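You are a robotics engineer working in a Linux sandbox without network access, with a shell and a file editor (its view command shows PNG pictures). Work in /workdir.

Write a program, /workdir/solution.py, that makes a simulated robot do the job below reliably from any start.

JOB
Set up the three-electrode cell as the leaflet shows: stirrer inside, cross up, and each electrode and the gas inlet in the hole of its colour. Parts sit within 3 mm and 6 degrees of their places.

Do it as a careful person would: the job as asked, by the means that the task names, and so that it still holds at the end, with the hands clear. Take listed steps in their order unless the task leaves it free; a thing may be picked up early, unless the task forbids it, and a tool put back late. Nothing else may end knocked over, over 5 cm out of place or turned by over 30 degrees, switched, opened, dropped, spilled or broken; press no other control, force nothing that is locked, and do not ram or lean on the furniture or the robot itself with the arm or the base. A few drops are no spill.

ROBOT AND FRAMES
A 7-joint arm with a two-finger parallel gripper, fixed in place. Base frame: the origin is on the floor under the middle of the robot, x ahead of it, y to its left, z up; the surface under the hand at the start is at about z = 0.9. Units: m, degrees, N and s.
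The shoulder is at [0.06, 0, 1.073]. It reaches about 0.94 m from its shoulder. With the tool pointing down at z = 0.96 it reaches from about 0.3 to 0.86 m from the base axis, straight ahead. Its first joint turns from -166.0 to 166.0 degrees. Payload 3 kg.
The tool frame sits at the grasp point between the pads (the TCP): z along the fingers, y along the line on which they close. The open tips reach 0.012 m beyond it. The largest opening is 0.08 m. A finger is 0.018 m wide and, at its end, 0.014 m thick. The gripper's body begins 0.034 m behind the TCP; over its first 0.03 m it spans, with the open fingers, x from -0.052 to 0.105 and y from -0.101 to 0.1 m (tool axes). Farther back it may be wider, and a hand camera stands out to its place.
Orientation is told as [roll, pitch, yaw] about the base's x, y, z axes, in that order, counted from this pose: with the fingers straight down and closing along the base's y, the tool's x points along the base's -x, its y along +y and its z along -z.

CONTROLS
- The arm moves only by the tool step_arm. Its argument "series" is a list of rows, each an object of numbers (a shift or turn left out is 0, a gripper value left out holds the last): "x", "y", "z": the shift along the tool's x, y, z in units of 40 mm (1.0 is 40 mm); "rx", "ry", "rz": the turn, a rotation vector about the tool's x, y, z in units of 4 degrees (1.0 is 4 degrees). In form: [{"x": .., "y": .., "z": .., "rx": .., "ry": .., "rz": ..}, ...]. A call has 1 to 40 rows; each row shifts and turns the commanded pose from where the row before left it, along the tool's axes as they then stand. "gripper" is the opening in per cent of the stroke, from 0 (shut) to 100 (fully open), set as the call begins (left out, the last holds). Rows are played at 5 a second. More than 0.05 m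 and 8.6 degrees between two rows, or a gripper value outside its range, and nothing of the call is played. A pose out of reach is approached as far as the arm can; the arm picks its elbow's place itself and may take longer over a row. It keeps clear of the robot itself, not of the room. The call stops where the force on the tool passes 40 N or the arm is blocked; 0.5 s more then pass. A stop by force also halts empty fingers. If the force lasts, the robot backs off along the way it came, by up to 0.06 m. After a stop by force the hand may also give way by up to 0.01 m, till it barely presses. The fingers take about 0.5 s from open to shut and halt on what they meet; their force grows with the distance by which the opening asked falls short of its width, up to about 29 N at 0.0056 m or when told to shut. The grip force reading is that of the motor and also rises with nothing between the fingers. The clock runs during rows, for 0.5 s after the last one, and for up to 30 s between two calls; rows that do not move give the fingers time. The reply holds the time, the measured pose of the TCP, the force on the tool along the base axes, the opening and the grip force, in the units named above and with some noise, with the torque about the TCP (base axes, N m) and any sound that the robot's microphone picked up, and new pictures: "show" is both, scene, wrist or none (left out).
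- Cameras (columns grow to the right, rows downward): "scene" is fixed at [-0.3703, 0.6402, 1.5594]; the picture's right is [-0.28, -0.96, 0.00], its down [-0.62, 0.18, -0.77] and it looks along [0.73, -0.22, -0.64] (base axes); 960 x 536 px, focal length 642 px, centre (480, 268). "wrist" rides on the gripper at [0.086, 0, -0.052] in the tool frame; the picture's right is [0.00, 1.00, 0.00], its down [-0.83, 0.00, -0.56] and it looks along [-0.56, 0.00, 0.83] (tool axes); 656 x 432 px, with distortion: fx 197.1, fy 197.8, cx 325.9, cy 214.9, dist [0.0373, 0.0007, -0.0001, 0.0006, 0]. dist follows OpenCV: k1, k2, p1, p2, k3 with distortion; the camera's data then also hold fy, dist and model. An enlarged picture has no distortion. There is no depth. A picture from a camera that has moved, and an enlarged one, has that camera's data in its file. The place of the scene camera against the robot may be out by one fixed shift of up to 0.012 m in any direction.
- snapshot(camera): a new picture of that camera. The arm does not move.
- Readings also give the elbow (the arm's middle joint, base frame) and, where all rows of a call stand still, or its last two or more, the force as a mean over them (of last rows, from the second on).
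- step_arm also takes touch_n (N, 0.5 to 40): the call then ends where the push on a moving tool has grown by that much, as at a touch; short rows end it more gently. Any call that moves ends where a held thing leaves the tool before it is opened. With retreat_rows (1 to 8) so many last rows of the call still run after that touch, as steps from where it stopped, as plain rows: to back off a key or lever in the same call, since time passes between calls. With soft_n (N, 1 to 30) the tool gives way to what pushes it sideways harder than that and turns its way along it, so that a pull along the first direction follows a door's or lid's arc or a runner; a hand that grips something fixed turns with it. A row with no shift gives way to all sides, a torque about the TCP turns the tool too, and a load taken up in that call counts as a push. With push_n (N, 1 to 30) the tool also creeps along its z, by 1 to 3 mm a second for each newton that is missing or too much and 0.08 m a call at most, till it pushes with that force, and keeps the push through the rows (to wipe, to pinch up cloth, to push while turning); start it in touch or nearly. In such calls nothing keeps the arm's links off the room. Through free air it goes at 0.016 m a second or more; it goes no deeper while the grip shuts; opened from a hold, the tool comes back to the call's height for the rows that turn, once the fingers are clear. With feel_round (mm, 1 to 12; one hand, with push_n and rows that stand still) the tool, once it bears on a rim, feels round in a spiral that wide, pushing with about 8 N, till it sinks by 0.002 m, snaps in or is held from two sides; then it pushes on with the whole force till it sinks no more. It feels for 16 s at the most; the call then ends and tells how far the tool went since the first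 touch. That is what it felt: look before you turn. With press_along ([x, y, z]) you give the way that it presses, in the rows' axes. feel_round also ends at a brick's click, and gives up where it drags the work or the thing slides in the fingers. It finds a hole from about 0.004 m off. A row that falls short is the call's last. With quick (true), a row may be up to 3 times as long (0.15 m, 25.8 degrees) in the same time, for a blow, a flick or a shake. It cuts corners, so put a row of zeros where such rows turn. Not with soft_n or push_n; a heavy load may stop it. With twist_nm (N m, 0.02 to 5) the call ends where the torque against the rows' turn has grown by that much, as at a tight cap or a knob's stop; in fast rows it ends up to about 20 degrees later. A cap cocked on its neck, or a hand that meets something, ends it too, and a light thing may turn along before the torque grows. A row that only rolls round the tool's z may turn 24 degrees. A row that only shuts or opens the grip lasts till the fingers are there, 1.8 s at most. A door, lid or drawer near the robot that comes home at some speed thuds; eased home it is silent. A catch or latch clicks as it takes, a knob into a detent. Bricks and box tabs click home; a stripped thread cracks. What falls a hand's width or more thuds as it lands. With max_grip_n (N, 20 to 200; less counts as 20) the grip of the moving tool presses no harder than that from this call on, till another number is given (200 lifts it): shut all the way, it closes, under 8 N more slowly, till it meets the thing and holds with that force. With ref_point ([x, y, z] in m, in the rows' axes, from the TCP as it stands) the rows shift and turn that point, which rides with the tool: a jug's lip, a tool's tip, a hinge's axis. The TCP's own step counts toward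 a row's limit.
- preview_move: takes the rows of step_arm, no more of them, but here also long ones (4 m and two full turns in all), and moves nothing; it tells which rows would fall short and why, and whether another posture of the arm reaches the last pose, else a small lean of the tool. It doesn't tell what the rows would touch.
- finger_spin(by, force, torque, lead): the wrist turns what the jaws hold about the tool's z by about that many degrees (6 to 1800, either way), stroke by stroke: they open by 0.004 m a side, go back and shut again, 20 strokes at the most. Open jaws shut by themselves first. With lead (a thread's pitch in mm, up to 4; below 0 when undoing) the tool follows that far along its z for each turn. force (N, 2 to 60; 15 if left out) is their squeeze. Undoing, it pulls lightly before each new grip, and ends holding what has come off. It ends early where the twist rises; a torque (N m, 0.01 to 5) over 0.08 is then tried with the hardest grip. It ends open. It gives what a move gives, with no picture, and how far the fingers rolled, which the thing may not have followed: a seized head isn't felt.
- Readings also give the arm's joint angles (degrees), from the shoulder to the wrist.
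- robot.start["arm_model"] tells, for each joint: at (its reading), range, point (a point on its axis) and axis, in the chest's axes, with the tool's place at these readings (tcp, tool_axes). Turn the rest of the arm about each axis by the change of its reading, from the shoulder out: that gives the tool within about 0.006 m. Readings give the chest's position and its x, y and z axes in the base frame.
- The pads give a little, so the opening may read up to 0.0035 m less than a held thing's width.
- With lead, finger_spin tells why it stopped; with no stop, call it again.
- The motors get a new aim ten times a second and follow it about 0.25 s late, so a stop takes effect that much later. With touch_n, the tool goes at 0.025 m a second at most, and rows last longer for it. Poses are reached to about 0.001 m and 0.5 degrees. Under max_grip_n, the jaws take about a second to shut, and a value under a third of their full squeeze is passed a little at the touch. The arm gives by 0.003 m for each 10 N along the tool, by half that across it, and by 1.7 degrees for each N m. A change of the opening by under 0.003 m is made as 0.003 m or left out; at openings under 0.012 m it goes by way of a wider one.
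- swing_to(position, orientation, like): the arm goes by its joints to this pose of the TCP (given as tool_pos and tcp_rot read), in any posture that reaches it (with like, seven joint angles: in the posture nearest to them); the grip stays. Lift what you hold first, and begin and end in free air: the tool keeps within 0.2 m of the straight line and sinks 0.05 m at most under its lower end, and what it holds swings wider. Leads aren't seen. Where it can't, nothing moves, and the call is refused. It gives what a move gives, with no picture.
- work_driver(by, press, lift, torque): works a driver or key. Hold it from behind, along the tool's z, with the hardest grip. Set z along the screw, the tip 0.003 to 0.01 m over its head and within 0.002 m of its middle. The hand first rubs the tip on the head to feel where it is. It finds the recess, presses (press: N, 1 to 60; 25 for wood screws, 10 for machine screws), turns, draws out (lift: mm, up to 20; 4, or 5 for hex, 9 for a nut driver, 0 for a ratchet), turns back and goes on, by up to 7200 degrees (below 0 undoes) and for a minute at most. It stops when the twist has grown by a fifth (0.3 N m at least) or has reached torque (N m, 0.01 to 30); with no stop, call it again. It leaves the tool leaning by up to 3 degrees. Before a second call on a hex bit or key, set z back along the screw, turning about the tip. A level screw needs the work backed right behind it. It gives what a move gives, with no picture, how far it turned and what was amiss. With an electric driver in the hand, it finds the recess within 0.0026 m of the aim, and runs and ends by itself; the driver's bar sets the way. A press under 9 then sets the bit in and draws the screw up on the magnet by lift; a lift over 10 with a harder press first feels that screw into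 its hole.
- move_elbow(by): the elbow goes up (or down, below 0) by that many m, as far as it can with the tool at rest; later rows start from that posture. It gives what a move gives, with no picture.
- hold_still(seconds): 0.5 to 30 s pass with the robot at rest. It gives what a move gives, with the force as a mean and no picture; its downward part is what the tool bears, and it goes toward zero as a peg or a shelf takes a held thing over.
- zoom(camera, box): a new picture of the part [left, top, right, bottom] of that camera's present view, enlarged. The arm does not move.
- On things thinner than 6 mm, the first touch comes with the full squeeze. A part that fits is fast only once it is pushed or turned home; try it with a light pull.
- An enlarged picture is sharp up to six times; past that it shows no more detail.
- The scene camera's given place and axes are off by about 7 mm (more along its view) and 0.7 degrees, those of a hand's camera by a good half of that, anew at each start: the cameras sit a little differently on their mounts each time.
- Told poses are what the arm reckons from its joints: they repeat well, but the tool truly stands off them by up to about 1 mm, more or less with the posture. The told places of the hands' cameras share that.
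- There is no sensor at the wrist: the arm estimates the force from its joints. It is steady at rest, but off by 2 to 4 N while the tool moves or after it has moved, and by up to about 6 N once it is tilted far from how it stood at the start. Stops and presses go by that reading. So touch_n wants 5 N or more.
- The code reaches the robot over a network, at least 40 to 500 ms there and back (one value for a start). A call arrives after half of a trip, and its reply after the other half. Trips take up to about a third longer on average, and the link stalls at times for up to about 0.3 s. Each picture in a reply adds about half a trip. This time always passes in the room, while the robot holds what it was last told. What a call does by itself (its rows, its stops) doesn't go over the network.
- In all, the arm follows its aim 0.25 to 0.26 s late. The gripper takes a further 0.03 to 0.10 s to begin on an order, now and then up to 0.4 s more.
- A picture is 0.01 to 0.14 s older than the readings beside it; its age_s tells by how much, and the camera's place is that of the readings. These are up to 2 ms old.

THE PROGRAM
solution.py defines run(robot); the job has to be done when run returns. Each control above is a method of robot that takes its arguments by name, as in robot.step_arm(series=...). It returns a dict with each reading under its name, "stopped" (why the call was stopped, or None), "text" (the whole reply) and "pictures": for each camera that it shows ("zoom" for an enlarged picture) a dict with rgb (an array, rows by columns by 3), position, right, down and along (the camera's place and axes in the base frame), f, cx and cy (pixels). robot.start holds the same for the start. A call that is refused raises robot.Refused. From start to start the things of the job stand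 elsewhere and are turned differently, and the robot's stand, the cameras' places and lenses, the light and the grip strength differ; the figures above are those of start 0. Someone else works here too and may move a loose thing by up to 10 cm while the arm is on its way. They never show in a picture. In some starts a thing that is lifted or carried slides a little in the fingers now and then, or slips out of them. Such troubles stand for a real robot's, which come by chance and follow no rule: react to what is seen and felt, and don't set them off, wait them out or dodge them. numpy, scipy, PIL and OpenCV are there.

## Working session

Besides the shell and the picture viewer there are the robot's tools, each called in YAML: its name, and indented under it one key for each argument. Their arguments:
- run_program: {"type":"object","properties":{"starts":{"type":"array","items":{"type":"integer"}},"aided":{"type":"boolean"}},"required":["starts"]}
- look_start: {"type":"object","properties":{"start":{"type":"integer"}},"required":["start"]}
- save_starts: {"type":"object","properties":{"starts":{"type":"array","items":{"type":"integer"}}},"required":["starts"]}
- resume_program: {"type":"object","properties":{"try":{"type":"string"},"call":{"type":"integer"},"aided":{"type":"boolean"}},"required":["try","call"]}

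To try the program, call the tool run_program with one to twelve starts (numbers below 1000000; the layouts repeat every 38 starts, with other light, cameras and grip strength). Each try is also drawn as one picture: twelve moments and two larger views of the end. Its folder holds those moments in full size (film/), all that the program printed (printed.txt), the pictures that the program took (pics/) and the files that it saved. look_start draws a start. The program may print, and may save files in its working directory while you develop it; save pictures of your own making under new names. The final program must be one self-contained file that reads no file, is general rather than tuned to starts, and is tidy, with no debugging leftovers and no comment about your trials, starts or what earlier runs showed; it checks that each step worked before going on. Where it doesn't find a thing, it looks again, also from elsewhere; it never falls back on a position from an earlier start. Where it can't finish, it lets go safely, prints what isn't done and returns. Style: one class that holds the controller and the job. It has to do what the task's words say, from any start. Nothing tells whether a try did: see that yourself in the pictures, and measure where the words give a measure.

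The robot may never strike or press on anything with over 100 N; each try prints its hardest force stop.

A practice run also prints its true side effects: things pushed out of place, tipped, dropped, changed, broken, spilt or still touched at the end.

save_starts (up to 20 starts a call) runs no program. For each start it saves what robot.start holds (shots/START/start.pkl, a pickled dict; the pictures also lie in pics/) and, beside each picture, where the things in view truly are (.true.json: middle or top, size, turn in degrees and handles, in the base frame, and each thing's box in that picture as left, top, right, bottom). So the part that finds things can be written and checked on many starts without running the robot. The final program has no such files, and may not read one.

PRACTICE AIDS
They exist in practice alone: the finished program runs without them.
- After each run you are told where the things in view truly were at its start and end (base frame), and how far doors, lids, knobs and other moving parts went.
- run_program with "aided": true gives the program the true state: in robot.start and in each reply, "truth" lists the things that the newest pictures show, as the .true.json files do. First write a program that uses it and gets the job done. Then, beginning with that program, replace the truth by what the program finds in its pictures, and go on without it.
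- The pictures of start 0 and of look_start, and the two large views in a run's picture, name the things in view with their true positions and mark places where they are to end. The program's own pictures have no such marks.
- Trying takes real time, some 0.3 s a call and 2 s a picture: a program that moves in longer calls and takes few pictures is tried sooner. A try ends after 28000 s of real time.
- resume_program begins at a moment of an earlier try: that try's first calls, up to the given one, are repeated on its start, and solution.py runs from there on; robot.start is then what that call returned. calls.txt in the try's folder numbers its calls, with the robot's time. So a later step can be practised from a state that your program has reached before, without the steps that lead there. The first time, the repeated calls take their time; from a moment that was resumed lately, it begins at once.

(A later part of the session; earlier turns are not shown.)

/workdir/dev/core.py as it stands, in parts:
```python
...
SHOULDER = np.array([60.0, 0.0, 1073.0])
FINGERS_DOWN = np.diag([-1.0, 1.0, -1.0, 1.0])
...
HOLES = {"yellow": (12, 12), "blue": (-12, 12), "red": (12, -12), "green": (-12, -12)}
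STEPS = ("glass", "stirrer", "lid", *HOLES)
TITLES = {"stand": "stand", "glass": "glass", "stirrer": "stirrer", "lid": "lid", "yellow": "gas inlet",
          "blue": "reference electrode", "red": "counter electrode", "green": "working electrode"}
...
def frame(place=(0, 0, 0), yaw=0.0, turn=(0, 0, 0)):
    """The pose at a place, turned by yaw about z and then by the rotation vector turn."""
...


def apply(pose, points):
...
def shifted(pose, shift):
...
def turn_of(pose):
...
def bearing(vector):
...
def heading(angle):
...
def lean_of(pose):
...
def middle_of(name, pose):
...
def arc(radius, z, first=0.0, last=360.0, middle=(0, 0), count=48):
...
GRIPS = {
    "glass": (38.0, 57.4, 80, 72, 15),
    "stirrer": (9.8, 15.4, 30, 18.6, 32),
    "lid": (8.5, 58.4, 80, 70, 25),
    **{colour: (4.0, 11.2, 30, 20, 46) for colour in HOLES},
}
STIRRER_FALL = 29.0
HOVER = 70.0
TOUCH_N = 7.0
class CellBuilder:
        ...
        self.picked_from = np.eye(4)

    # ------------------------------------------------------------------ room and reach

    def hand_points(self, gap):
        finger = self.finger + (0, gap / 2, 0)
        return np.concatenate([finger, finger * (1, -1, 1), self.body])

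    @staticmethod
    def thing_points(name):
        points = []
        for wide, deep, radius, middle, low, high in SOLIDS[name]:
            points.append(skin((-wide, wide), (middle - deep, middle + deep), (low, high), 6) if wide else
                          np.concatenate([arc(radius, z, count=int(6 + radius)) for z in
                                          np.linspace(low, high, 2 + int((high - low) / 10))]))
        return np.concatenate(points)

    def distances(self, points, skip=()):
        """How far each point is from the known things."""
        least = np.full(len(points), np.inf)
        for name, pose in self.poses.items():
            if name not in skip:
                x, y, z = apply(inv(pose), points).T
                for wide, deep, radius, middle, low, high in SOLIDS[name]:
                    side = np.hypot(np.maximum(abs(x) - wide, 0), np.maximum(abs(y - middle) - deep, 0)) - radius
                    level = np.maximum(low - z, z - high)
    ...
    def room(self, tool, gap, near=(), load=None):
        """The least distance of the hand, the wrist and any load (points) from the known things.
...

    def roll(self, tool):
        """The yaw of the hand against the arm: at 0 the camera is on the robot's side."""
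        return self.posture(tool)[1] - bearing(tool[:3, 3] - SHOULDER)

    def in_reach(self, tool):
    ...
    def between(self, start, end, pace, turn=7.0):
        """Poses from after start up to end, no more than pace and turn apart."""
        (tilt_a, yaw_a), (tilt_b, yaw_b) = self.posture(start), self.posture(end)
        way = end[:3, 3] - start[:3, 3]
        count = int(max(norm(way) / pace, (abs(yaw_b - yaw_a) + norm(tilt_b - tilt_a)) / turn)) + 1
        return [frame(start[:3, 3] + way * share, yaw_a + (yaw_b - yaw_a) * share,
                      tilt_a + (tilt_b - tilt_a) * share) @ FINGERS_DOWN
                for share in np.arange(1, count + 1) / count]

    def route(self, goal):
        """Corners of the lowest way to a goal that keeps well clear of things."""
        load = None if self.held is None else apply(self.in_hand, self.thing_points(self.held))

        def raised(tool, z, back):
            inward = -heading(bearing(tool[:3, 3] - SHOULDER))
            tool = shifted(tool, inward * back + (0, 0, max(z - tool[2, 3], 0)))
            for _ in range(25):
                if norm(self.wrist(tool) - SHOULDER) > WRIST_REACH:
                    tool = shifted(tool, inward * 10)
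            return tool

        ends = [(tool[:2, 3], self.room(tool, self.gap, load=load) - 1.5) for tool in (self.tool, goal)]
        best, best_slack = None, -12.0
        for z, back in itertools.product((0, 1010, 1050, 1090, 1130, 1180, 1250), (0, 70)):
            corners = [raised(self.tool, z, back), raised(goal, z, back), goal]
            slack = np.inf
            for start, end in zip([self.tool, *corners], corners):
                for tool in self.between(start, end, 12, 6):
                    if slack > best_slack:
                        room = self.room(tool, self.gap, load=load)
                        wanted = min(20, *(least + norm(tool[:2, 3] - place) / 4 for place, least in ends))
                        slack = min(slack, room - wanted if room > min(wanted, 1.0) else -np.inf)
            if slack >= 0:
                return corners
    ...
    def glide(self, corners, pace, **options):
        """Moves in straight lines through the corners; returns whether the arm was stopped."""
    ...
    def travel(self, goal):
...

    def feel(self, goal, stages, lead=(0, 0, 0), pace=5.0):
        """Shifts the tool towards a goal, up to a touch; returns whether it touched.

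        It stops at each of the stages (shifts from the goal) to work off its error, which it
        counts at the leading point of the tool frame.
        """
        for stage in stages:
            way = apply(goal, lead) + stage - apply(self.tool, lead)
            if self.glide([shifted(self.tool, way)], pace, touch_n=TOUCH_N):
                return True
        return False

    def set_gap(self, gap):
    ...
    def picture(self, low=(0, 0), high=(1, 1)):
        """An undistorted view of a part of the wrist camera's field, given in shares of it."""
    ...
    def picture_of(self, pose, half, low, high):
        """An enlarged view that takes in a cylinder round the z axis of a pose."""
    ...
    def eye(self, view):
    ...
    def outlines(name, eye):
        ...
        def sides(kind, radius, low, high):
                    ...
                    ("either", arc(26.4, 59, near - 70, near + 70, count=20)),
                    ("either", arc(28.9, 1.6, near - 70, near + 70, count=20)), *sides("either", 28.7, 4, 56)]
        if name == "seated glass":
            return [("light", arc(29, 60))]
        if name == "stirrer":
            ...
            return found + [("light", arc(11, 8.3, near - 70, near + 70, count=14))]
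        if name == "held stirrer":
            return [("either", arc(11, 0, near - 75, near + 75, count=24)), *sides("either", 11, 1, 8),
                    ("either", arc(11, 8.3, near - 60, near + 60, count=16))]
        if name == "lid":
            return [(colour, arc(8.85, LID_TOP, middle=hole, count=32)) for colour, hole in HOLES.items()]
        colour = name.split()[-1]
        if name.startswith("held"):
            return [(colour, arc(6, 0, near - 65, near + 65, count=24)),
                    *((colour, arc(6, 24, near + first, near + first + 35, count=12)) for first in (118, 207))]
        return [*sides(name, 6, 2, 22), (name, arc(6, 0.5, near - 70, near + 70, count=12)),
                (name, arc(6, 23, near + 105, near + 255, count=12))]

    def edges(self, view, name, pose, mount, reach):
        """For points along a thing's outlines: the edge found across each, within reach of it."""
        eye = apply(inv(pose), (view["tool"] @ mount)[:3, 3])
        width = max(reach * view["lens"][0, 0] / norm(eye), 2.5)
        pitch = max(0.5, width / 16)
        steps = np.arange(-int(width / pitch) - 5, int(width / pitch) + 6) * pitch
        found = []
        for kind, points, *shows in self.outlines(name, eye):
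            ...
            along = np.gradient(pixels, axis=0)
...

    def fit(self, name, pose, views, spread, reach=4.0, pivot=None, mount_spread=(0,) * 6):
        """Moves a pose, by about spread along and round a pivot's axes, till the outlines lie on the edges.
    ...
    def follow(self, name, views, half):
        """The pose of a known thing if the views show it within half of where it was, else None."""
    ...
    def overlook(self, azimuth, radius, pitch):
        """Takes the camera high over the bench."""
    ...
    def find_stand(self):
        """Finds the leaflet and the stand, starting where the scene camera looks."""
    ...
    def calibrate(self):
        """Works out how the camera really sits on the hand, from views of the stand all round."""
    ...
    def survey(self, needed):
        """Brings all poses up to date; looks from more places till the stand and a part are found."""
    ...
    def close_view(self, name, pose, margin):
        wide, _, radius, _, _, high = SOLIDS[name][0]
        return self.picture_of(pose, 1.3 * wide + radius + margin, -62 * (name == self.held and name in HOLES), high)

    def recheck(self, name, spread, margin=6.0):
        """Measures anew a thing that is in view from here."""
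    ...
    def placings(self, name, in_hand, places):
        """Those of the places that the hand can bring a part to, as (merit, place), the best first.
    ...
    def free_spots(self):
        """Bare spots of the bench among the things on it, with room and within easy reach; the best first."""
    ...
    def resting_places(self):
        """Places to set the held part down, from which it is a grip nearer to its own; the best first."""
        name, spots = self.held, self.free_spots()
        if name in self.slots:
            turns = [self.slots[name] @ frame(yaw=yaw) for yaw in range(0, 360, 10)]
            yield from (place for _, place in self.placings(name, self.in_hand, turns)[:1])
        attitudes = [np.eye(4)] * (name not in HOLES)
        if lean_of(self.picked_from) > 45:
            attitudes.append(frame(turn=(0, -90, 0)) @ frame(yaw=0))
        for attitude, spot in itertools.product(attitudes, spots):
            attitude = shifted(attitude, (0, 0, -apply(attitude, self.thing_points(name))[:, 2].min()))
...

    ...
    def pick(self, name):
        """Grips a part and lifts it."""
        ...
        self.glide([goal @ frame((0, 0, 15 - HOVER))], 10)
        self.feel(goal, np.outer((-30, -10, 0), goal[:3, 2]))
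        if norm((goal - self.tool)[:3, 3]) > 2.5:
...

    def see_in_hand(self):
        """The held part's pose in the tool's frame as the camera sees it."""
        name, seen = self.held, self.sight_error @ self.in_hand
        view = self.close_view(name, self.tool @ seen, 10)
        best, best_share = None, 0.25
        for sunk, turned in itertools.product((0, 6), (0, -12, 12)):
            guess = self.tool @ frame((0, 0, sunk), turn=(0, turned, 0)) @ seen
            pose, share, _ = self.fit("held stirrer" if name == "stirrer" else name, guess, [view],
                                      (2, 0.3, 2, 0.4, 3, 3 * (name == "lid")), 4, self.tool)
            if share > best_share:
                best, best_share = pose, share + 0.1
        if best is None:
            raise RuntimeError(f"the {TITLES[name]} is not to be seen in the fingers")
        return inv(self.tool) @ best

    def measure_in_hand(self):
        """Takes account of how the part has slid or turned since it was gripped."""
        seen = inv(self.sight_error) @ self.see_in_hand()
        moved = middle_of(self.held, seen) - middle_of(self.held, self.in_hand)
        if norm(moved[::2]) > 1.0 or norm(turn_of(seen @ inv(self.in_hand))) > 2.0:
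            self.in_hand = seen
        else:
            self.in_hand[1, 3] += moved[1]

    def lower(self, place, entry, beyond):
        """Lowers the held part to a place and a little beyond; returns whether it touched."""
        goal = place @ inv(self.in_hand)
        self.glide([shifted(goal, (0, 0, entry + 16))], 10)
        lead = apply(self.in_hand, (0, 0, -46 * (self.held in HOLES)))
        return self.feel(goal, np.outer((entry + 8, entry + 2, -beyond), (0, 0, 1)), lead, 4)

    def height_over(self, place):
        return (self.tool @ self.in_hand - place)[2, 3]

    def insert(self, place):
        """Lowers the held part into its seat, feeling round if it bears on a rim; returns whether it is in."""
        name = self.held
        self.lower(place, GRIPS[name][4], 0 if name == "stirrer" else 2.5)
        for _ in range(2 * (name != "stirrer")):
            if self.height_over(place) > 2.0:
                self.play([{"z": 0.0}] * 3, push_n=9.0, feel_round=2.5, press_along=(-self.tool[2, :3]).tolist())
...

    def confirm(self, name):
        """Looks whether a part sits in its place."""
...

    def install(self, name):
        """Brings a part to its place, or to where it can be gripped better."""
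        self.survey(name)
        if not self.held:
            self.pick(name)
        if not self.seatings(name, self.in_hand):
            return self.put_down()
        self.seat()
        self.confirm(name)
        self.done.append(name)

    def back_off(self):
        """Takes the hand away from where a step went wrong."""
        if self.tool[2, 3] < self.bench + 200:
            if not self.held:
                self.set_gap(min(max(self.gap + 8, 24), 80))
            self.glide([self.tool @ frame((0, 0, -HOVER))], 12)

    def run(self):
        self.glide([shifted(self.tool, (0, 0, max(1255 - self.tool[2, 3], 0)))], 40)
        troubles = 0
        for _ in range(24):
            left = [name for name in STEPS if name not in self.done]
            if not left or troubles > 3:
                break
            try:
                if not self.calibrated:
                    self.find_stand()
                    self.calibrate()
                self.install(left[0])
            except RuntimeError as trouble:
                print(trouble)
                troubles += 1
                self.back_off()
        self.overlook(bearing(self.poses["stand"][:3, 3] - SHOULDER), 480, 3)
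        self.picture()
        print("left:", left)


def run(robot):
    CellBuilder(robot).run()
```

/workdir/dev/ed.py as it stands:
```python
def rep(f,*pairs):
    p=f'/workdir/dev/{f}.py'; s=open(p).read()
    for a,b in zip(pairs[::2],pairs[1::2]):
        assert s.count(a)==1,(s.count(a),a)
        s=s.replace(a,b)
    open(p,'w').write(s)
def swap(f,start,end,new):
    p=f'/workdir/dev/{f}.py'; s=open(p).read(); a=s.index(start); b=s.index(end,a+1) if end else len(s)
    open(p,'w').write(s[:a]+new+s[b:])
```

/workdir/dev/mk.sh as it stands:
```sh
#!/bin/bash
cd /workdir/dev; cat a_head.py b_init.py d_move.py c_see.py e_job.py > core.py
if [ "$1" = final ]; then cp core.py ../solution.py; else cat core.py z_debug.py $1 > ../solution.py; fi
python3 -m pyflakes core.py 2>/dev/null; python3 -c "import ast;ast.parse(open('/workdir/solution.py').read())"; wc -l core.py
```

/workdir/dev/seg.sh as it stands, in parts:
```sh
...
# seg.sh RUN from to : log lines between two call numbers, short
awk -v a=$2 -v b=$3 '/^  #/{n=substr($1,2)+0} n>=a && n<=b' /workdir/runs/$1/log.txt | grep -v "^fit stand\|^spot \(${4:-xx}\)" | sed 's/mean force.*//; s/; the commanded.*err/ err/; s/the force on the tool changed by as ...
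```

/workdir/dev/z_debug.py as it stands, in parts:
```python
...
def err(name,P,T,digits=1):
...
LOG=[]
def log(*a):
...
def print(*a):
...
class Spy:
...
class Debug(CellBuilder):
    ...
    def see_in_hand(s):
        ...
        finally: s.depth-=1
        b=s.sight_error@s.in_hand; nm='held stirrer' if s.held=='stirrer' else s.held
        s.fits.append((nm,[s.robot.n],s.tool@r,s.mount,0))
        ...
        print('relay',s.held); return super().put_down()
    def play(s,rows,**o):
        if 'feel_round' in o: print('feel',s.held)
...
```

View /tmp/m.png

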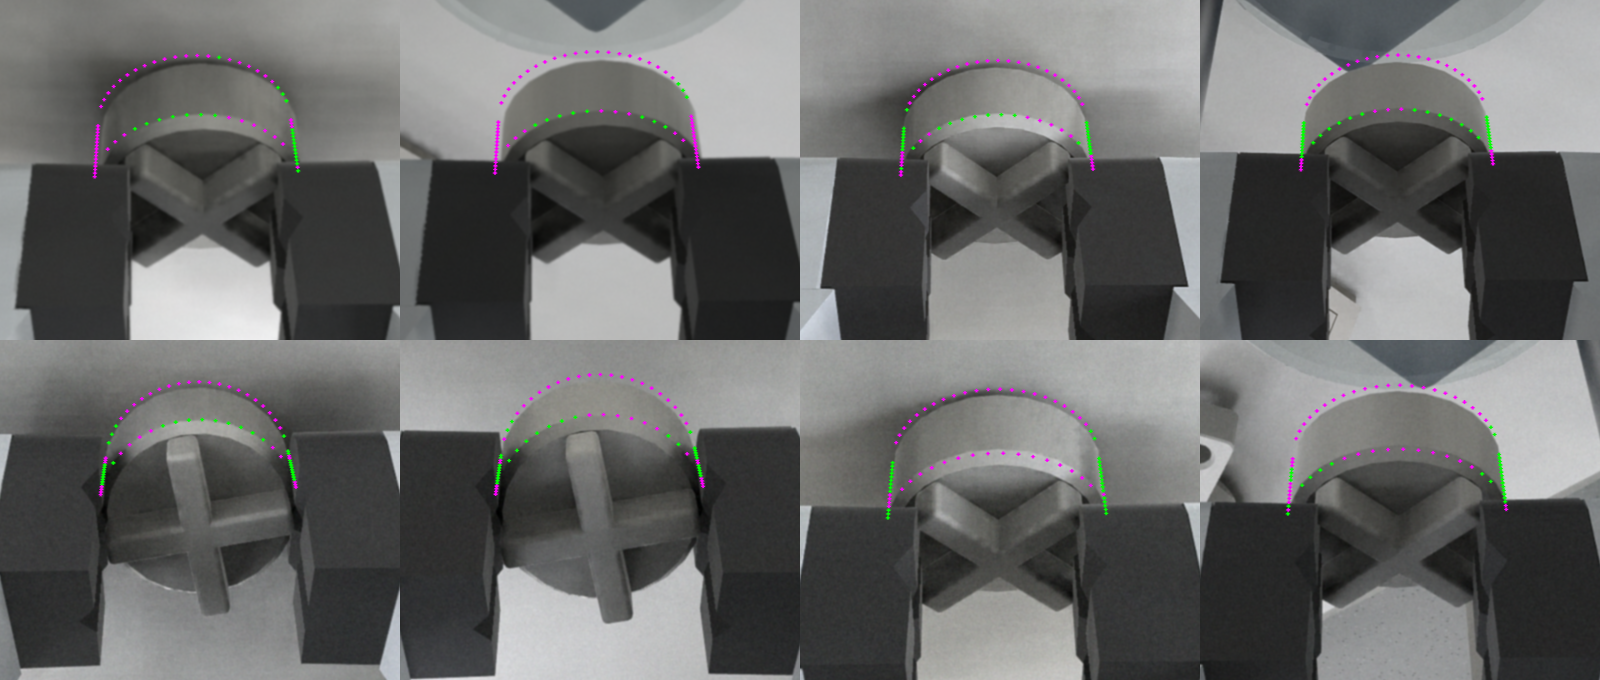

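```bash
cd /workdir; cat > /tmp/e.py <<'E'
import sys; sys.path.insert(0,'/workdir/dev')
from ed import *
swap('c_see','''        if name == "held stirrer":''','''        if name == "lid":
            return [(colour''','')
swap('c_see','''        colour = name.split()[-1]
        if name.startswith("held")''','''    def edges(''','''        colour = name.split()[-1]
        if name == colour:
            return [*sides(colour, 6, 2, 22), (colour, arc(6, 0.5, near - 70, near + 70, count=12)),
                    (colour, arc(6, 23, near + 105, near + 255, count=12))]
        found = []
        for z, sense, face_shows in ((0.1, 1, eye[2] < 0), (23.9, -1, eye[2] > 24)):
            start, way = near + 180 * face_shows, sense * (-1 if face_shows else 1)
            found += [(colour, arc(5.5, z, start + first, start + first + 40, count=12)[::way]) for first in (-63, 23)]
        if name.startswith("lying"):
            found += sides(colour, 6, 2, 22) + sides("either", 3, -17, -2)
            found += sides("either", 1.5 if colour == "yellow" else 3, -41, -22)
        return found

''')
swap('d_move','''    @staticmethod
    def posture(tool):''','''    def roll(''','''    @staticmethod
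    def posture(tool):
        """The tool's yaw, as the wrist counts it, and its tilt (a rotation vector) in the yawed axes."""
        axis = np.cross((0, 0, -1), tool[:3, 2])
        tilt = axis * np.degrees(np.arccos(np.clip(-tool[2, 2], -1, 1))) / max(norm(axis), 1e-9)
        azimuth = bearing(tool[:3, 3] - SHOULDER)
        yaw = bearing(-(frame(turn=-tilt) @ tool)[:3, 0])
        return azimuth + (yaw - azimuth + 134) % 360 - 134, apply(frame(yaw=-yaw), tilt)

''')
rep('d_move','self.posture(tool)[1] - bearing','self.posture(tool)[0] - bearing',
'(tilt_a, yaw_a), (tilt_b, yaw_b) =','(yaw_a, tilt_a), (yaw_b, tilt_b) =',
'''        return [frame(start[:3, 3] + way * share, yaw_a + (yaw_b - yaw_a) * share,
                      tilt_a + (tilt_b - tilt_a) * share) @ FINGERS_DOWN
''','''        return [frame(start[:3, 3] + way * share, yaw_a + (yaw_b - yaw_a) * share)
                @ frame(turn=tilt_a + (tilt_b - tilt_a) * share) @ FINGERS_DOWN
''',
'''        """Corners of the lowest way to a goal that keeps well clear of things."""
        load = None if self.held is None else apply(self.in_hand, self.thing_points(self.held))
''','''        """Corners of the lowest way to a goal that keeps well clear of things.

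        A load is carried low for as long as it can be, with room below it to slide in the fingers.
        """
        load, low_ends = None, [self.tool]
        if self.held:
            points = apply(self.in_hand, self.thing_points(self.held))
            load = np.concatenate([points, points - 12 * self.tool[2, :3]])
            level = self.between(self.tool, shifted(goal, (0, 0, min(self.tool[2, 3] - goal[2, 3], 0))), 30)
            low_ends += itertools.takewhile(lambda tool: self.in_reach(tool) and self.room(tool, self.gap, load=load) > 25
                                            and norm((tool - goal)[:2, 3]) > 80, level)
''',
'''        for z, back in itertools.product((0, 1010, 1050, 1090, 1130, 1180, 1250), (0, 70)):
            corners = [raised(self.tool, z, back), raised(goal, z, back), goal]
''','''        for z, back in itertools.product((0, 1010, 1050, 1090, 1130, 1180, 1250), (0, 70)):
            corners = [low_ends[-1], raised(low_ends[-1], z, back), raised(goal, z, back), goal]
''',
'''    def feel(self, goal, stages, lead=(0, 0, 0), pace=5.0):
        """Shifts the tool towards a goal, up to a touch; returns whether it touched.

        It stops at each of the stages (shifts from the goal) to work off its error, which it
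        counts at the leading point of the tool frame.
        """
        for stage in stages:
''','''    def feel(self, goal, stages, paces, lead=(0, 0, 0)):
        """Shifts the tool towards a goal, up to a touch; returns whether it touched.

        It stops at each of the stages (shifts from the goal) to work off its error, which it
        counts at the leading point of the tool frame.
        """
        for stage, pace in zip(stages, paces):
''')
rep('e_job','self.feel(goal, np.outer((-30, -10, 0), goal[:3, 2]))','self.feel(goal, np.outer((-30, -10, 0), goal[:3, 2]), (5, 5, 4))',
'''        return self.picture_of(pose, 1.3 * wide + radius + margin, -62 * (name == self.held and name in HOLES), high)''',
'''        return self.picture_of(pose, 1.3 * wide + radius + margin, -18 * (name == self.held), high)''')
swap('e_job','    def see_in_hand(self):','    def confirm(','''    def see_in_hand(self):
        """The held part's pose in the tool's frame as the camera sees it; it may have sunk and swung."""
        name, pose = self.held, self.tool @ self.sight_error @ self.in_hand
        if name == "stirrer":
            return self.in_hand
        pads = apply(inv(pose) @ self.tool, (0, 0, 3))
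        pivot = frame(apply(pose, (0, 0, pads[2])), bearing(self.tool[:3, 1]) - 90)
        shape, spread = name, (2, 0.3, 3, 0.4, 3, 3 * (name == "lid"))
        if name in HOLES:
            shape, spread = "held " + name, (0, 0.4, 3, 0, 5, 0)
        view = self.close_view(name, pose, 10)
        best, best_share = None, 0.25
        for swung, sunk in itertools.product((0, -15, 15), (0, 4, 8, 12, 16)):
            if best_share < 1:
                guess = pivot @ frame(turn=(0, swung, 0)) @ frame((0, 0, -sunk)) @ inv(pivot) @ pose
                seen, share, _ = self.fit(shape, guess, [view], spread, 3, pivot)
                if share > best_share:
                    best, best_share = seen, share + 0.1
        if best is None:
            raise RuntimeError(f"the {TITLES[name]} is not to be seen in the fingers")
        return inv(self.tool) @ best

    def measure_in_hand(self):
        """Takes account of how the part has moved in the fingers; returns whether it has moved much."""
        seen = inv(self.sight_error) @ self.see_in_hand()
        slid = middle_of(self.held, seen) - middle_of(self.held, self.in_hand)
        swung = norm(turn_of(seen @ inv(self.in_hand))) > 3.0
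        self.in_hand = seen if swung else shifted(self.in_hand, slid if norm(slid[::2]) > 1 else (0, slid[1], 0))
        return swung or norm(slid) > 4

    def lower(self, place, entry, beyond):
        """Lowers the held part to a place and a little beyond, slowly at its entry; returns whether it touched."""
        goal = place @ inv(self.in_hand)
        self.glide([shifted(goal, (0, 0, entry + 16))], 10)
        lead = apply(self.in_hand, (0, 0, -46 * (self.held in HOLES)))
        stages = np.outer((entry + 8, entry + 2, entry - 6, -beyond), (0, 0, 1))
        return self.feel(goal, stages, (4, 4, 1.5, 3), lead)

    def miss(self, place):
        return (self.tool @ self.in_hand - place)[:3, 3]

    def insert(self, place):
        """Lowers the held part into its seat, feeling round if it bears on a rim; returns whether it is in."""
        name, entry = self.held, GRIPS[self.held][4]
        self.lower(place, entry, 0 if name == "stirrer" else 2.5)
        for _ in range(2 * (name in ("glass", "lid"))):
            if self.miss(place)[2] > 2.0 and norm(self.miss(place)[:2]) < 4:
                self.play([{"z": 0.0}] * 3, push_n=9.0, feel_round=2.5, press_along=(-self.tool[2, :3]).tolist())
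                self.feel(shifted(self.tool, (0, 0, -self.miss(place)[2])), [(0, 0, -2.5)], [3])
        if self.miss(place)[2] > 2.5 or norm(self.miss(place)[:2]) > 4:
            self.glide([shifted(self.tool, (0, 0, entry + 22 - self.miss(place)[2]))], 8)
            return False
        return True

    def let_go(self):
        name, self.held = self.held, None
        self.poses[name] = self.tool @ self.in_hand
        self.set_gap(self.gap + GRIPS[name][3] - GRIPS[name][1])
        self.glide([self.tool @ frame((0, 0, -60))], 12)

    def bring(self, find_seatings, base=None):
        """Takes the held part into a seat on a base and lets it go there; returns the seat, or None.

        An electrode's tip that misses its hole is tried to either side across the pads, where its
        place is least sure.
        """
        name = self.held
        nudges = [0, 0, 1.5, -1.5, 3, -3] if name in HOLES else [0, 0, 0]
        for _ in range(len(nudges) + 3):
            seatings = find_seatings()
            if not seatings or not nudges:
                break
            place = seatings[0][1]
            self.travel(shifted(place, (0, 0, HOVERS.get(name, 68))) @ inv(self.in_hand))
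            if base and (self.tool @ self.mount)[2, 2] < -0.55:
                on_base = inv(self.poses[base]) @ place
                self.recheck(base, (1.5, 1.5, 0.3, 0.2, 0.2, 1) if base == "lid" else (1.5, 1.5, 0, 0, 0, 1))
                place = self.poses[base] @ on_base
            across = heading(bearing(self.tool[:3, 1]) + 90)
            if not self.measure_in_hand() and self.insert(shifted(place, nudges.pop(0) * across)):
                self.let_go()
                return place
        return None

    def put_down(self):
        """Sets the held part down where it can be gripped anew."""
        name = self.held
        if name in self.slots:
            turns = [self.slots[name] @ frame(yaw=yaw) for yaw in range(0, 360, 10)]
            if self.bring(lambda: self.placings(name, self.in_hand, turns)) is not None:
                return
        for place in itertools.islice(self.resting_places(), 3):
            self.travel(shifted(place, (0, 0, 30)) @ inv(self.in_hand))
            if not self.measure_in_hand() and self.lower(place, 4, 7):
                return self.let_go()
        raise RuntimeError(f"there is no room to put the {TITLES[name]} down")

''')
rep('e_job','''        name, spots = self.held, self.free_spots()
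        if name in self.slots:
            turns = [self.slots[name] @ frame(yaw=yaw) for yaw in range(0, 360, 10)]
            yield from (place for _, place in self.placings(name, self.in_hand, turns)[:1])
        attitudes = [np.eye(4)] * (name not in HOLES)
        if lean_of(self.picked_from) > 45:
            attitudes.append(frame(turn=(0, -90, 0)) @ frame(yaw=0))
''','''        name, spots = self.held, self.free_spots()
        attitudes = [np.eye(4)] * (name not in HOLES)
        if name in HOLES or lean_of(self.picked_from) > 45:
            closing = bearing(inv(self.in_hand)[:3, 1])
            attitudes += [frame(turn=(0, 90, 0)) @ frame(yaw=side - closing) for side in (90, -90)]
''')
swap('e_job','    def install(self, name):','\n\ndef run(robot)','''    def install(self, name):
        """Brings a part to its place, or to where it can be gripped better."""
        self.survey(name)
        if not self.held:
            self.pick(name)
        place = self.bring(lambda: self.seatings(name, self.in_hand), "lid" if name in HOLES else "stand")
        if place is None:
            return self.put_down()
        self.poses[name] = shifted(place, (0, 0, -STIRRER_FALL * (name == "stirrer")))
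        self.confirm(name)
        self.done.append(name)

    def back_off(self):
        """Takes the hand away from where a step went wrong."""
        if self.tool[2, 3] < self.bench + 200:
            if not self.held:
                self.set_gap(min(max(self.gap + 8, 24), 80))
            self.glide([self.tool @ frame((0, 0, -HOVER))], 12)

    def run(self):
        self.glide([shifted(self.tool, (0, 0, max(1255 - self.tool[2, 3], 0)))], 40)
        troubles = 0
        for _ in range(16):
            left = [name for name in STEPS if name not in self.done]
            if not left or troubles > 4:
                break
            try:
                if not self.calibrated:
                    self.find_stand()
                    self.calibrate()
                self.install(left[0])
            except RuntimeError as trouble:
                print(trouble)
                troubles += 1
                self.back_off()
        self.overlook(bearing(self.poses["stand"][:3, 3] - SHOULDER), 480, 3)
        self.picture()
        print("left:", left)
''')
rep('b_init','STIRRER_FALL = 29.0\n','HOVERS = {"glass": 95.0, "stirrer": 65.0, "lid": 48.0}\nSTIRRER_FALL = 29.0\n')
rep('z_debug','''b=s.sight_error@s.in_hand; nm='held stirrer' if s.held=='stirrer' else s.held''','''b=s.sight_error@s.in_hand; nm='held '+s.held if s.held in HOLES else s.held
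        if s.held=='stirrer': log('stirrer prior ERR',err(s.held,s.tool@s.in_hand,s.robot.truth)); return r''',
'''    def play(s,rows,**o):''','''    def insert(s,place):
        r=super().insert(place)
        if not r: print('not in',s.held)
        return r
    def play(s,rows,**o):''')
E
python3 /tmp/e.py; dev/mk.sh
```

```text
1097 core.py
```

run_program:
  starts: [3,10,11,14,16,17]
  aided: true

```text
start 3: the program ran to its end; ended at 502 s after 244 calls; force stops 0; side effects: none; picture: runs/019_start3/film.png
truly, at the start (base frame, m): cell stand middle [0.441, 0.483, 0.957], turned 136.0 degrees; glass cell middle [0.385, 0.692, 0.93], turned 33.0 degrees; stirrer disc middle [0.315, 0.626, 0.907], turned 122.0 degrees; cell lid middle [0.281, 0.516, 0.909], turned 165.0 degrees; reference electrode middle [0.535, 0.4, 0.953], turned -65.0 degrees; working electrode middle [0.551, 0.364, 0.953], turned -65.0 degrees; gas inlet middle [0.568, 0.328, 0.954], turned -65.0 degrees; counter electrode middle [0.585, 0.291, 0.953], turned -65.0 degrees
truly, at the end (base frame, m): cell stand middle [0.441, 0.483, 0.957], turned 136.0 degrees; glass cell middle [0.446, 0.489, 0.96], turned 36.0 degrees; stirrer disc middle [0.446, 0.489, 0.94], turned -133.0 degrees; cell lid middle [0.436, 0.478, 0.992], turned 137.0 degrees; reference electrode middle [0.447, 0.472, 0.995], turned -179.0 degrees; working electrode middle [0.464, 0.49, 0.995], turned -115.0 degrees; gas inlet middle [0.43, 0.488, 0.996], turned -83.0 degrees; counter electrode middle [0.446, 0.506, 0.995], turned -48.0 degrees; electrode holder middle [0.56, 0.346, 0.93], turned -66.0 degrees; electrode cell leaflet middle [0.607, 0.678, 1.033], turned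 -45.0 degrees
feel glass
the fingers did not close on the lid as they should
left: []
cpu 38 t 501 calls 244

start 10: the program ran to its end; ended at 362 s after 241 calls; force stops 0; side effects: none; picture: runs/019_start10/film.png
truly, at the start (base frame, m): cell stand middle [0.322, 0.565, 0.957], turned 138.0 degrees; glass cell middle [0.127, 0.571, 0.93], turned -46.0 degrees; stirrer disc middle [0.253, 0.692, 0.907], turned -154.0 degrees; reference electrode middle [0.424, 0.419, 0.953], turned -8.0 degrees; working electrode middle [0.463, 0.413, 0.953], turned -8.0 degrees; gas inlet middle [0.503, 0.408, 0.954], turned -8.0 degrees; counter electrode middle [0.543, 0.402, 0.953], turned -8.0 degrees; electrode holder middle [0.483, 0.411, 0.93], turned -8.0 degrees
truly, at the end (base frame, m): cell stand middle [0.275, 0.476, 0.957], turned 139.0 degrees; glass cell middle [0.28, 0.482, 0.96], turned -53.0 degrees; stirrer disc middle [0.279, 0.482, 0.94], turned 139.0 degrees; cell lid middle [0.27, 0.471, 0.992], turned 140.0 degrees; reference electrode middle [0.281, 0.466, 0.995], turned 112.0 degrees; working electrode middle [0.296, 0.484, 0.995], turned -64.0 degrees; gas inlet middle [0.262, 0.481, 0.996], turned 62.0 degrees; counter electrode middle [0.278, 0.499, 0.995], turned -3.0 degrees; electrode holder middle [0.483, 0.411, 0.93], turned -8.0 degrees; electrode cell leaflet middle [0.552, 0.697, 1.033], turned -41.0 degrees
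MOVED cell stand t16-17 cur None [-38. -72.   0.] 0.0 0
MOVED cell stand t17-21 cur None [ -8. -15.   0.] 1.0 0
the views of the stand do not agree
left: []
cpu 39 t 362 calls 241

start 11: the program ran to its end; ended at 440 s after 225 calls; force stops 0; side effects: none; picture: runs/019_start11/film.png
truly, at the start (base frame, m): cell stand middle [0.409, 0.535, 0.957], turned -49.0 degrees; glass cell middle [0.47, 0.379, 0.93], turned 122.0 degrees; stirrer disc middle [0.335, 0.657, 0.907], turned -94.0 degrees; cell lid middle [0.154, 0.653, 0.909], turned -32.0 degrees; reference electrode middle [0.533, 0.466, 0.953], turned -46.0 degrees; working electrode middle [0.561, 0.437, 0.953], turned -46.0 degrees; gas inlet middle [0.588, 0.408, 0.954], turned -46.0 degrees; counter electrode middle [0.616, 0.379, 0.953], turned -46.0 degrees; electrode holder middle [0.575, 0.423, 0.93], turned -46.0 degrees; electrode cell leaflet middle [0.627, 0.642, 1.033], turned -55.0 degrees
truly, at the end (base frame, m): cell stand middle [0.409, 0.535, 0.957], turned -49.0 degrees; glass cell middle [0.404, 0.53, 0.96], turned -102.0 degrees; stirrer disc middle [0.404, 0.529, 0.94], turned -50.0 degrees; cell lid middle [0.415, 0.54, 0.992], turned -49.0 degrees; reference electrode middle [0.405, 0.547, 0.995], turned -6.0 degrees; working electrode middle [0.387, 0.531, 0.995], turned -101.0 degrees; gas inlet middle [0.421, 0.529, 0.996], turned 49.0 degrees; counter electrode middle [0.402, 0.513, 0.995], turned -40.0 degrees; electrode holder middle [0.575, 0.423, 0.93], turned -46.0 degrees; electrode cell leaflet middle [0.627, 0.642, 1.033], turned -55.0 degrees
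left: []
cpu 35 t 439 calls 225

start 14: the program ran to its end; ended at 222 s after 121 calls; force stops 0; side effects: none; picture: runs/019_start14/film.png
truly, at the start (base frame, m): cell stand middle [0.269, 0.663, 0.957], turned 140.0 degrees; glass cell middle [0.448, 0.664, 0.93], turned 98.0 degrees; stirrer disc middle [0.33, 0.801, 0.907], turned 125.0 degrees; cell lid middle [0.108, 0.722, 0.909], turned -109.0 degrees; reference electrode middle [0.35, 0.527, 0.953], turned -17.0 degrees; working electrode middle [0.388, 0.515, 0.953], turned -17.0 degrees; gas inlet middle [0.426, 0.503, 0.954], turned -17.0 degrees; counter electrode middle [0.464, 0.491, 0.953], turned -17.0 degrees; electrode holder middle [0.407, 0.509, 0.93], turned -17.0 degrees
truly, at the end (base frame, m): cell stand middle [0.269, 0.663, 0.957], turned 140.0 degrees; glass cell middle [0.273, 0.668, 0.96], turned 107.0 degrees; stirrer disc middle [0.267, 0.664, 0.941], turned 41.0 degrees; cell lid middle [0.108, 0.722, 0.909], turned -109.0 degrees; reference electrode middle [0.35, 0.527, 0.953], turned -17.0 degrees; working electrode middle [0.388, 0.515, 0.953], turned -17.0 degrees; gas inlet middle [0.426, 0.503, 0.954], turned -17.0 degrees; counter electrode middle [0.464, 0.491, 0.953], turned -17.0 degrees; electrode holder middle [0.407, 0.509, 0.93], turned -17.0 degrees
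relay stirrer
the stirrer does not sit in its place
there is no room to grip the stirrer
there is no room to grip the stirrer
there is no room to grip the stirrer
there is no room to grip the stirrer
left: ['stirrer', 'lid', 'yellow', 'blue', 'red', 'green']
cpu 32 t 221 calls 121

start 16: the program ran to its end; ended at 385 s after 225 calls; force stops 0; side effects: none; picture: runs/019_start16/film.png
truly, at the start (base frame, m): cell stand middle [0.443, 0.44, 0.957], turned 109.0 degrees; glass cell middle [0.339, 0.551, 0.93], turned 11.0 degrees; stirrer disc middle [0.226, 0.526, 0.907], turned -34.0 degrees; cell lid middle [0.268, 0.743, 0.909], turned -104.0 degrees; reference electrode middle [0.527, 0.284, 0.953], turned -33.0 degrees; working electrode middle [0.561, 0.263, 0.953], turned -33.0 degrees; gas inlet middle [0.594, 0.241, 0.954], turned -33.0 degrees; counter electrode middle [0.628, 0.22, 0.953], turned -33.0 degrees; lid rest middle [0.278, 0.66, 0.903], turned -45.0 degrees
truly, at the end (base frame, m): cell stand middle [0.443, 0.44, 0.957], turned 109.0 degrees; glass cell middle [0.45, 0.443, 0.96], turned -12.0 degrees; stirrer disc middle [0.448, 0.443, 0.94], turned 18.0 degrees; cell lid middle [0.436, 0.438, 0.992], turned 110.0 degrees; reference electrode middle [0.443, 0.428, 0.995], turned 77.0 degrees; working electrode middle [0.465, 0.436, 0.995], turned 82.0 degrees; gas inlet middle [0.434, 0.451, 0.996], turned 37.0 degrees; counter electrode middle [0.457, 0.459, 0.995], turned -38.0 degrees; electrode cell leaflet middle [0.587, 0.582, 1.033], turned -46.0 degrees; electrode holder middle [0.577, 0.252, 0.93], turned -33.0 degrees
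left: []
cpu 36 t 385 calls 225

start 17: the program ran to its end; ended at 411 s after 243 calls; force stops 0; side effects: none; picture: runs/019_start17/film.png
truly, at the start (base frame, m): cell stand middle [0.397, 0.519, 0.957], turned 23.0 degrees; glass cell middle [0.296, 0.686, 0.93], turned -42.0 degrees; stirrer disc middle [0.139, 0.569, 0.907], turned -48.0 degrees; cell lid middle [0.229, 0.61, 0.909], turned -25.0 degrees; reference electrode middle [0.445, 0.377, 0.953], turned -45.0 degrees; working electrode middle [0.474, 0.348, 0.953], turned -45.0 degrees; gas inlet middle [0.502, 0.32, 0.954], turned -45.0 degrees; counter electrode middle [0.53, 0.292, 0.953], turned -45.0 degrees
truly, at the end (base frame, m): cell stand middle [0.397, 0.519, 0.957], turned 23.0 degrees; glass cell middle [0.4, 0.513, 0.96], turned -43.0 degrees; stirrer disc middle [0.401, 0.513, 0.94], turned -66.0 degrees; cell lid middle [0.394, 0.526, 0.992], turned 24.0 degrees; reference electrode middle [0.385, 0.519, 0.995], turned -126.0 degrees; working electrode middle [0.394, 0.497, 0.995], turned -26.0 degrees; gas inlet middle [0.406, 0.529, 0.996], turned -58.0 degrees; counter electrode middle [0.416, 0.507, 0.995], turned 35.0 degrees; electrode holder middle [0.488, 0.334, 0.93], turned -45.0 degrees; electrode cell leaflet middle [0.586, 0.655, 1.033], turned -39.0 degrees
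the fingers did not close on the stirrer as they should
left: []
cpu 40 t 410 calls 243
```

```bash
cd /workdir; grep -n "stirrer" runs/019_start14/log.txt | grep -v "^.*spot" | cut -c1-140 | head -24; n=$(grep -n "does not sit" runs/019_start14/log.txt | cut -d: -f1); sed -n "$((n-16)),$((n))p" runs/019_start14/log.txt | sed 's/mean force.*//; s/  */ /g' | cut -c1-200
```

```text
50:===== stirrer
63:grip stirrer r 845 roll 133 slant 20 (40, False) room 13.0
65:fit stirrer [53, 55] share 0.84 moved [ 0.1  0.  -0.1] ERR 0.3 -0.2 0.8 a-0.8 lean 0.1/0
72:stirrer prior ERR -0.3 0.0 0.8 a-0.8 lean 0.1/0
74:PRINT relay stirrer
76:stirrer prior ERR -0.5 -0.3 4.0 a-1.0 lean 0.5/0
83:===== stirrer
96:grip stirrer r 758 roll 80 slant 0 (30, True) room 18.5
98:fit stirrer [77, 79] share 0.85 moved [ 0.1 -0.   0. ] ERR 0.2 -0.3 0.3 a0.1 lean 0.1/0
105:stirrer prior ERR 0.3 -0.3 0.3 a0.1 lean 0.1/0
109:stirrer prior ERR 0.3 0.0 0.7 a0.2 lean 0.1/0
118:fit stirrer [97] share 0.50 moved [-1.1  0.1  0. ] ERR 5.2 3.7 0.9 a0.3 lean 0.0/0
119:PRINT the stirrer does not sit in its place
122:===== stirrer
131:PRINT there is no room to grip the stirrer
132:===== stirrer
141:PRINT there is no room to grip the stirrer
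142:===== stirrer
151:PRINT there is no room to grip the stirrer
152:===== stirrer
161:PRINT there is no room to grip the stirrer
163:PRINT left: ['stirrer', 'lid', 'yellow', 'blue', 'red', 'green']
 #84 t166 rows 4 {'touch_n': 7.0} [485.2 629.8 922.2] [-0.1, -0.1, 136.1] F [0.7, -1.3, 3.2] w 0.0299 0.0 err [0.1 0.1 0.1] [-0.1 -0. -0. ]
 #85 t168 rows 4 {'gripper': 0.0} [485.2 629.7 922.1] [-0.1, -0.1, 136.1] F [0.7, -1.0, 3.4] w 0.0151 23.2 
stirrer prior ERR 0.3 -0.3 0.3 a0.1 lean 0.1/0
 #86 t170 rows 4 [484.9 629.6 952.1] [0.0, -0.1, 136.1] F [0.6, -0.2, -0.8] w 0.0151 22.9 err [ 0.1 -0.3 -0. ] [ 0.1 -0. 0. ]
 #87 t174 rows 15 [ 274.3 669.1 1050.5] [0.1, -0.1, 95.2] F [1.5, -0.1, 1.0] w 0.0151 22.9 err [ 0. -0.4 -0.1] [ 0.1 -0. 0.2]
fit stand [88] share 0.85 moved [-1.4 -1.4 0. ] ERR -0.2 -0.7 0.9 a-0.1 lean 0.0/0
stirrer prior ERR 0.3 0.0 0.7 a0.2 lean 0.1/0
 #89 t176 rows 3 [ 273.6 667.4 1033.4] [-0.4, 0.0, 94.7] F [1.4, -0.5, 0.5] w 0.0151 23.0 err [-0.3 0.3 -0.2] [-0.4 -0.1 -0.3]
 #90 t178 rows 3 {'touch_n': 7.0} [ 273.1 667.7 1025.4] [-0.4, 0.0, 94.7] F [0.8, -0.7, 2.1] w 0.0151 23.5 err [-0. -0. -0.2] [ 0. 0. -0.]
 #91 t179 rows 3 {'touch_n': 7.0} [ 273.1 667.9 1020.2] [-0.4, 0.0, 94.7] F [1.1, -1.4, 1.1] w 0.0151 22.8 err [ 0.2 -0. 0.6] [ 0. 0. -0.]
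 #92 t182 rows 7 {'touch_n': 7.0} [ 273.1 667.9 1011.7] [-0.4, 0.0, 94.7] F [1.1, 1.6, 1.3] w 0.0151 22.6 err [ 0.2 -0. 0.1] [ 0. 0. -0.]
 #93 t184 rows 10 {'touch_n': 7.0} [273.3 668. 985.3] [-0.4, 0.0, 94.7] F [-0.7, 0.0, 1.9] w 0.0151 22.6 err [ 0.3 0.2 -0.3] [ 0. 0. -0.]
 #94 t186 rows 4 {'gripper': 22.875000000000004} [273.3 668. 985.5] [-0.4, 0.0, 94.7] F [-0.7, 0.0, 2.0] w 0.0182 0.2 
 #95 t188 rows 6 [ 272.5 668. 1045.5] [-0.4, 0.0, 94.8] F [1.3, 0.9, 0.1] w 0.0182 0.1 err [ 0.1 -0.4 0. ] [-0. 0. 0.1]
 #96 t190 rows 5 [ 292.5 730.9 1067. ] [0.1, -0.1, 72.4] F [-0.3, -0.5, 0.2] w 0.0182 0.1 err [0.6 0.2 0. ] [0.1 0.1 0.1]
fit stirrer [97] share 0.50 moved [-1.1 0.1 0. ] ERR 5.2 3.7 0.9 a0.3 lean 0.0/0
PRINT the stirrer does not sit in its place
```

```bash
cd /workdir; cat > dev/x1.py <<'E'
def run(robot):
    spy=Spy(robot); c=Debug(spy)
    c.glide([shifted(c.tool, (0, 0, max(1255 - c.tool[2, 3], 0)))], 40)
    c.find_stand(); c.calibrate(); c.survey('stirrer')
    home=c.poses['stirrer'].copy(); out={}
    try:
      for k in range(30):
        c.pick('stirrer')
        mode=k%3
        place=frame((*home[:2,3],c.bench+29),bearing(c.picked_from[:3,0]))
        c.feel(place@inv(c.in_hand),[(0,0,3),(0,0,0)],(5,3))
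        before=c.tool@c.in_hand; c.held=None
        c.set_gap(c.gap+(3.2,5.4,12)[mode])
        c.poses['stirrer']=shifted(before,(0,0,-29)); c.glide([c.tool@frame((0,0,-45))],12)
        p=c.follow('stirrer',[c.close_view('stirrer',c.poses['stirrer'],20)],25)
        if p is None: print('lost',spy.truth['stirrer disc']); break
        d=(inv(c.tool)@p-inv(c.tool)@c.poses['stirrer'])[:2,3]; a=(bearing(p[:3,0])-bearing(before[:3,0])+45)%90-45
        out.setdefault(mode,[]).append(f'{d[0]:.1f},{d[1]:.1f},{a:.0f}'); c.poses['stirrer']=p
    except Exception: print(traceback.format_exc()[-300:])
    for m in out: print(m,' | '.join(out[m]))
E
dev/mk.sh x1.py
```

```text
1097 core.py
```

run_program:
  starts: [0,16]
  aided: true

```text
start 0: the program ran to its end; ended at 146 s after 93 calls; force stops 0; side effects: none; picture: runs/020_start0/film.png
truly, at the start (base frame, m): cell stand middle [0.325, 0.544, 0.957], turned -52.0 degrees; glass cell middle [0.112, 0.605, 0.93], turned 64.0 degrees; stirrer disc middle [0.071, 0.702, 0.907], turned 132.0 degrees; cell lid middle [0.284, 0.706, 0.909], turned 8.0 degrees; reference electrode middle [0.423, 0.42, 0.953], turned -73.0 degrees; working electrode middle [0.434, 0.382, 0.953], turned -73.0 degrees; gas inlet middle [0.446, 0.343, 0.954], turned -73.0 degrees; counter electrode middle [0.457, 0.305, 0.953], turned -73.0 degrees; electrode holder middle [0.44, 0.363, 0.93], turned -73.0 degrees
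truly, at the end (base frame, m): cell stand middle [0.325, 0.544, 0.957], turned -52.0 degrees; glass cell middle [0.112, 0.605, 0.93], turned 64.0 degrees; stirrer disc middle [0.073, 0.703, 0.907], turned 131.0 degrees; cell lid middle [0.284, 0.706, 0.909], turned 8.0 degrees; reference electrode middle [0.423, 0.42, 0.953], turned -73.0 degrees; working electrode middle [0.434, 0.382, 0.953], turned -73.0 degrees; gas inlet middle [0.446, 0.343, 0.954], turned -73.0 degrees; counter electrode middle [0.457, 0.305, 0.953], turned -73.0 degrees; lid rest middle [0.172, 0.766, 0.903], turned -45.0 degrees
MOVED stirrer disc t65-66 cur None [ 0. -1. 29.] 0.0 1
MOVED stirrer disc t69-70 cur None [ 19.   0. -29.] -1.0 0
MOVED stirrer disc t87-89 cur None [ 0.  0. 30.] 0.0 0
MOVED stirrer disc t89-90 cur None [-20.   1.   1.] 0.0 0
MOVED stirrer disc t92-93 cur None [  0.   0. -29.] 0.0 0
MOVED stirrer disc t111-112 cur None [ 0.  0. 30.] 0.0 0
MOVED stirrer disc t114-116 cur None [  0.   0. -29.] 0.0 0
MOVED stirrer disc t133-134 cur None [ 1.  0. 30.] 0.0 0
MOVED stirrer disc t137-138 cur None [  0.   0. -29.] 0.0 0
^^^^^^^^
  File "solution.py", line 924, in pick
    grip, opening, _ = self.measure(name)
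                       ~~~~~~~~~~~~^^^^^^
  File "solution.py", line 918, in measure
    raise RuntimeError(f"two views of the {TITLES[name]} do not agree")
RuntimeError: two views of the stirrer do not agree

0 1.4,19.9,-1 | 0.5,0.2,0
1 0.1,0.0,0
2 0.2,0.5,-0

start 16: the program ran to its end; ended at 72 s after 37 calls; force stops 0; side effects: none; picture: runs/020_start16/film.png
truly, at the start (base frame, m): cell stand middle [0.443, 0.44, 0.957], turned 109.0 degrees; glass cell middle [0.339, 0.551, 0.93], turned 11.0 degrees; stirrer disc middle [0.226, 0.526, 0.907], turned -34.0 degrees; cell lid middle [0.268, 0.743, 0.909], turned -104.0 degrees; reference electrode middle [0.527, 0.284, 0.953], turned -33.0 degrees; working electrode middle [0.561, 0.263, 0.953], turned -33.0 degrees; gas inlet middle [0.594, 0.241, 0.954], turned -33.0 degrees; counter electrode middle [0.628, 0.22, 0.953], turned -33.0 degrees; lid rest middle [0.278, 0.66, 0.903], turned -45.0 degrees
truly, at the end (base frame, m): cell stand middle [0.443, 0.44, 0.957], turned 109.0 degrees; glass cell middle [0.339, 0.551, 0.93], turned 11.0 degrees; stirrer disc middle [0.227, 0.52, 0.911], turned 13.0 degrees; cell lid middle [0.268, 0.743, 0.909], turned -104.0 degrees; reference electrode middle [0.527, 0.284, 0.953], turned -33.0 degrees; working electrode middle [0.561, 0.263, 0.953], turned -33.0 degrees; gas inlet middle [0.594, 0.241, 0.954], turned -33.0 degrees; counter electrode middle [0.628, 0.22, 0.953], turned -33.0 degrees; lid rest middle [0.278, 0.66, 0.903], turned -45.0 degrees; electrode cell leaflet middle [0.587, 0.582, 1.033], turned -46.0 degrees
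MOVED stirrer disc t64-66 cur None [ 0. -1. 29.] 0.0 2
MOVED stirrer disc t66-67 cur None [0. 2. 4.] 0.0 2
MOVED stirrer disc t67-69 cur None [ 0. -1. -4.] 0.0 2
MOVED stirrer disc t69-70 cur None [  1.  -6. -25.] 47.0 90
lost {'name': 'stirrer disc', 'centre': [0.227, 0.52, 0.911], 'size': [0.022, 0.022, 0.013], 'yaw': 13.0, 'tilt': 90, 'foot_top_z': [0.895, 0.927]}
```

```bash
cd /workdir; cat > dev/x1.py <<'E'
def run(robot):
    global print
    spy=Spy(robot); c=Debug(spy); print=log
    c.glide([shifted(c.tool, (0, 0, max(1255 - c.tool[2, 3], 0)))], 40)
    c.find_stand(); c.calibrate(); c.survey('stirrer')
    home=c.poses['stirrer'].copy(); out={}
    for k in range(36):
      try:
        c.pick('stirrer')
        mode=(5.4,7,4.4)[k%3 if k>17 else k%2]
        place=frame((*home[:2,3],c.bench+29),bearing(c.picked_from[:3,0]))
        c.feel(place@inv(c.in_hand),[(0,0,3),(0,0,0)],(5,3))
        before=c.tool@c.in_hand; c.held=None
        c.set_gap(c.gap+mode)
        c.poses['stirrer']=shifted(before,(0,0,-29)); c.glide([c.tool@frame((0,0,-45))],12)
        p=c.follow('stirrer',[c.close_view('stirrer',c.poses['stirrer'],20)],25)
        if p is None: builtins.print('lost',mode,spy.truth['stirrer disc']); break
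        d=(inv(c.tool)@p-inv(c.tool)@c.poses['stirrer'])[:2,3]; a=(bearing(p[:3,0])-bearing(before[:3,0])+45)%90-45
        out.setdefault(mode,[]).append(f'{d[0]:.1f},{d[1]:.1f},{a:.0f}'); c.poses['stirrer']=p
      except RuntimeError as e:
        builtins.print(e,spy.n); c.back_off(); c.survey('stirrer')
    for m in out: builtins.print(m,' | '.join(out[m]))
    open('log.txt','w').write('\n'.join(LOG)+'\n'); pickle.dump((c.views,c.fits),open('views.pkl','wb'))
E
dev/mk.sh x1.py
```

```text
1097 core.py
```

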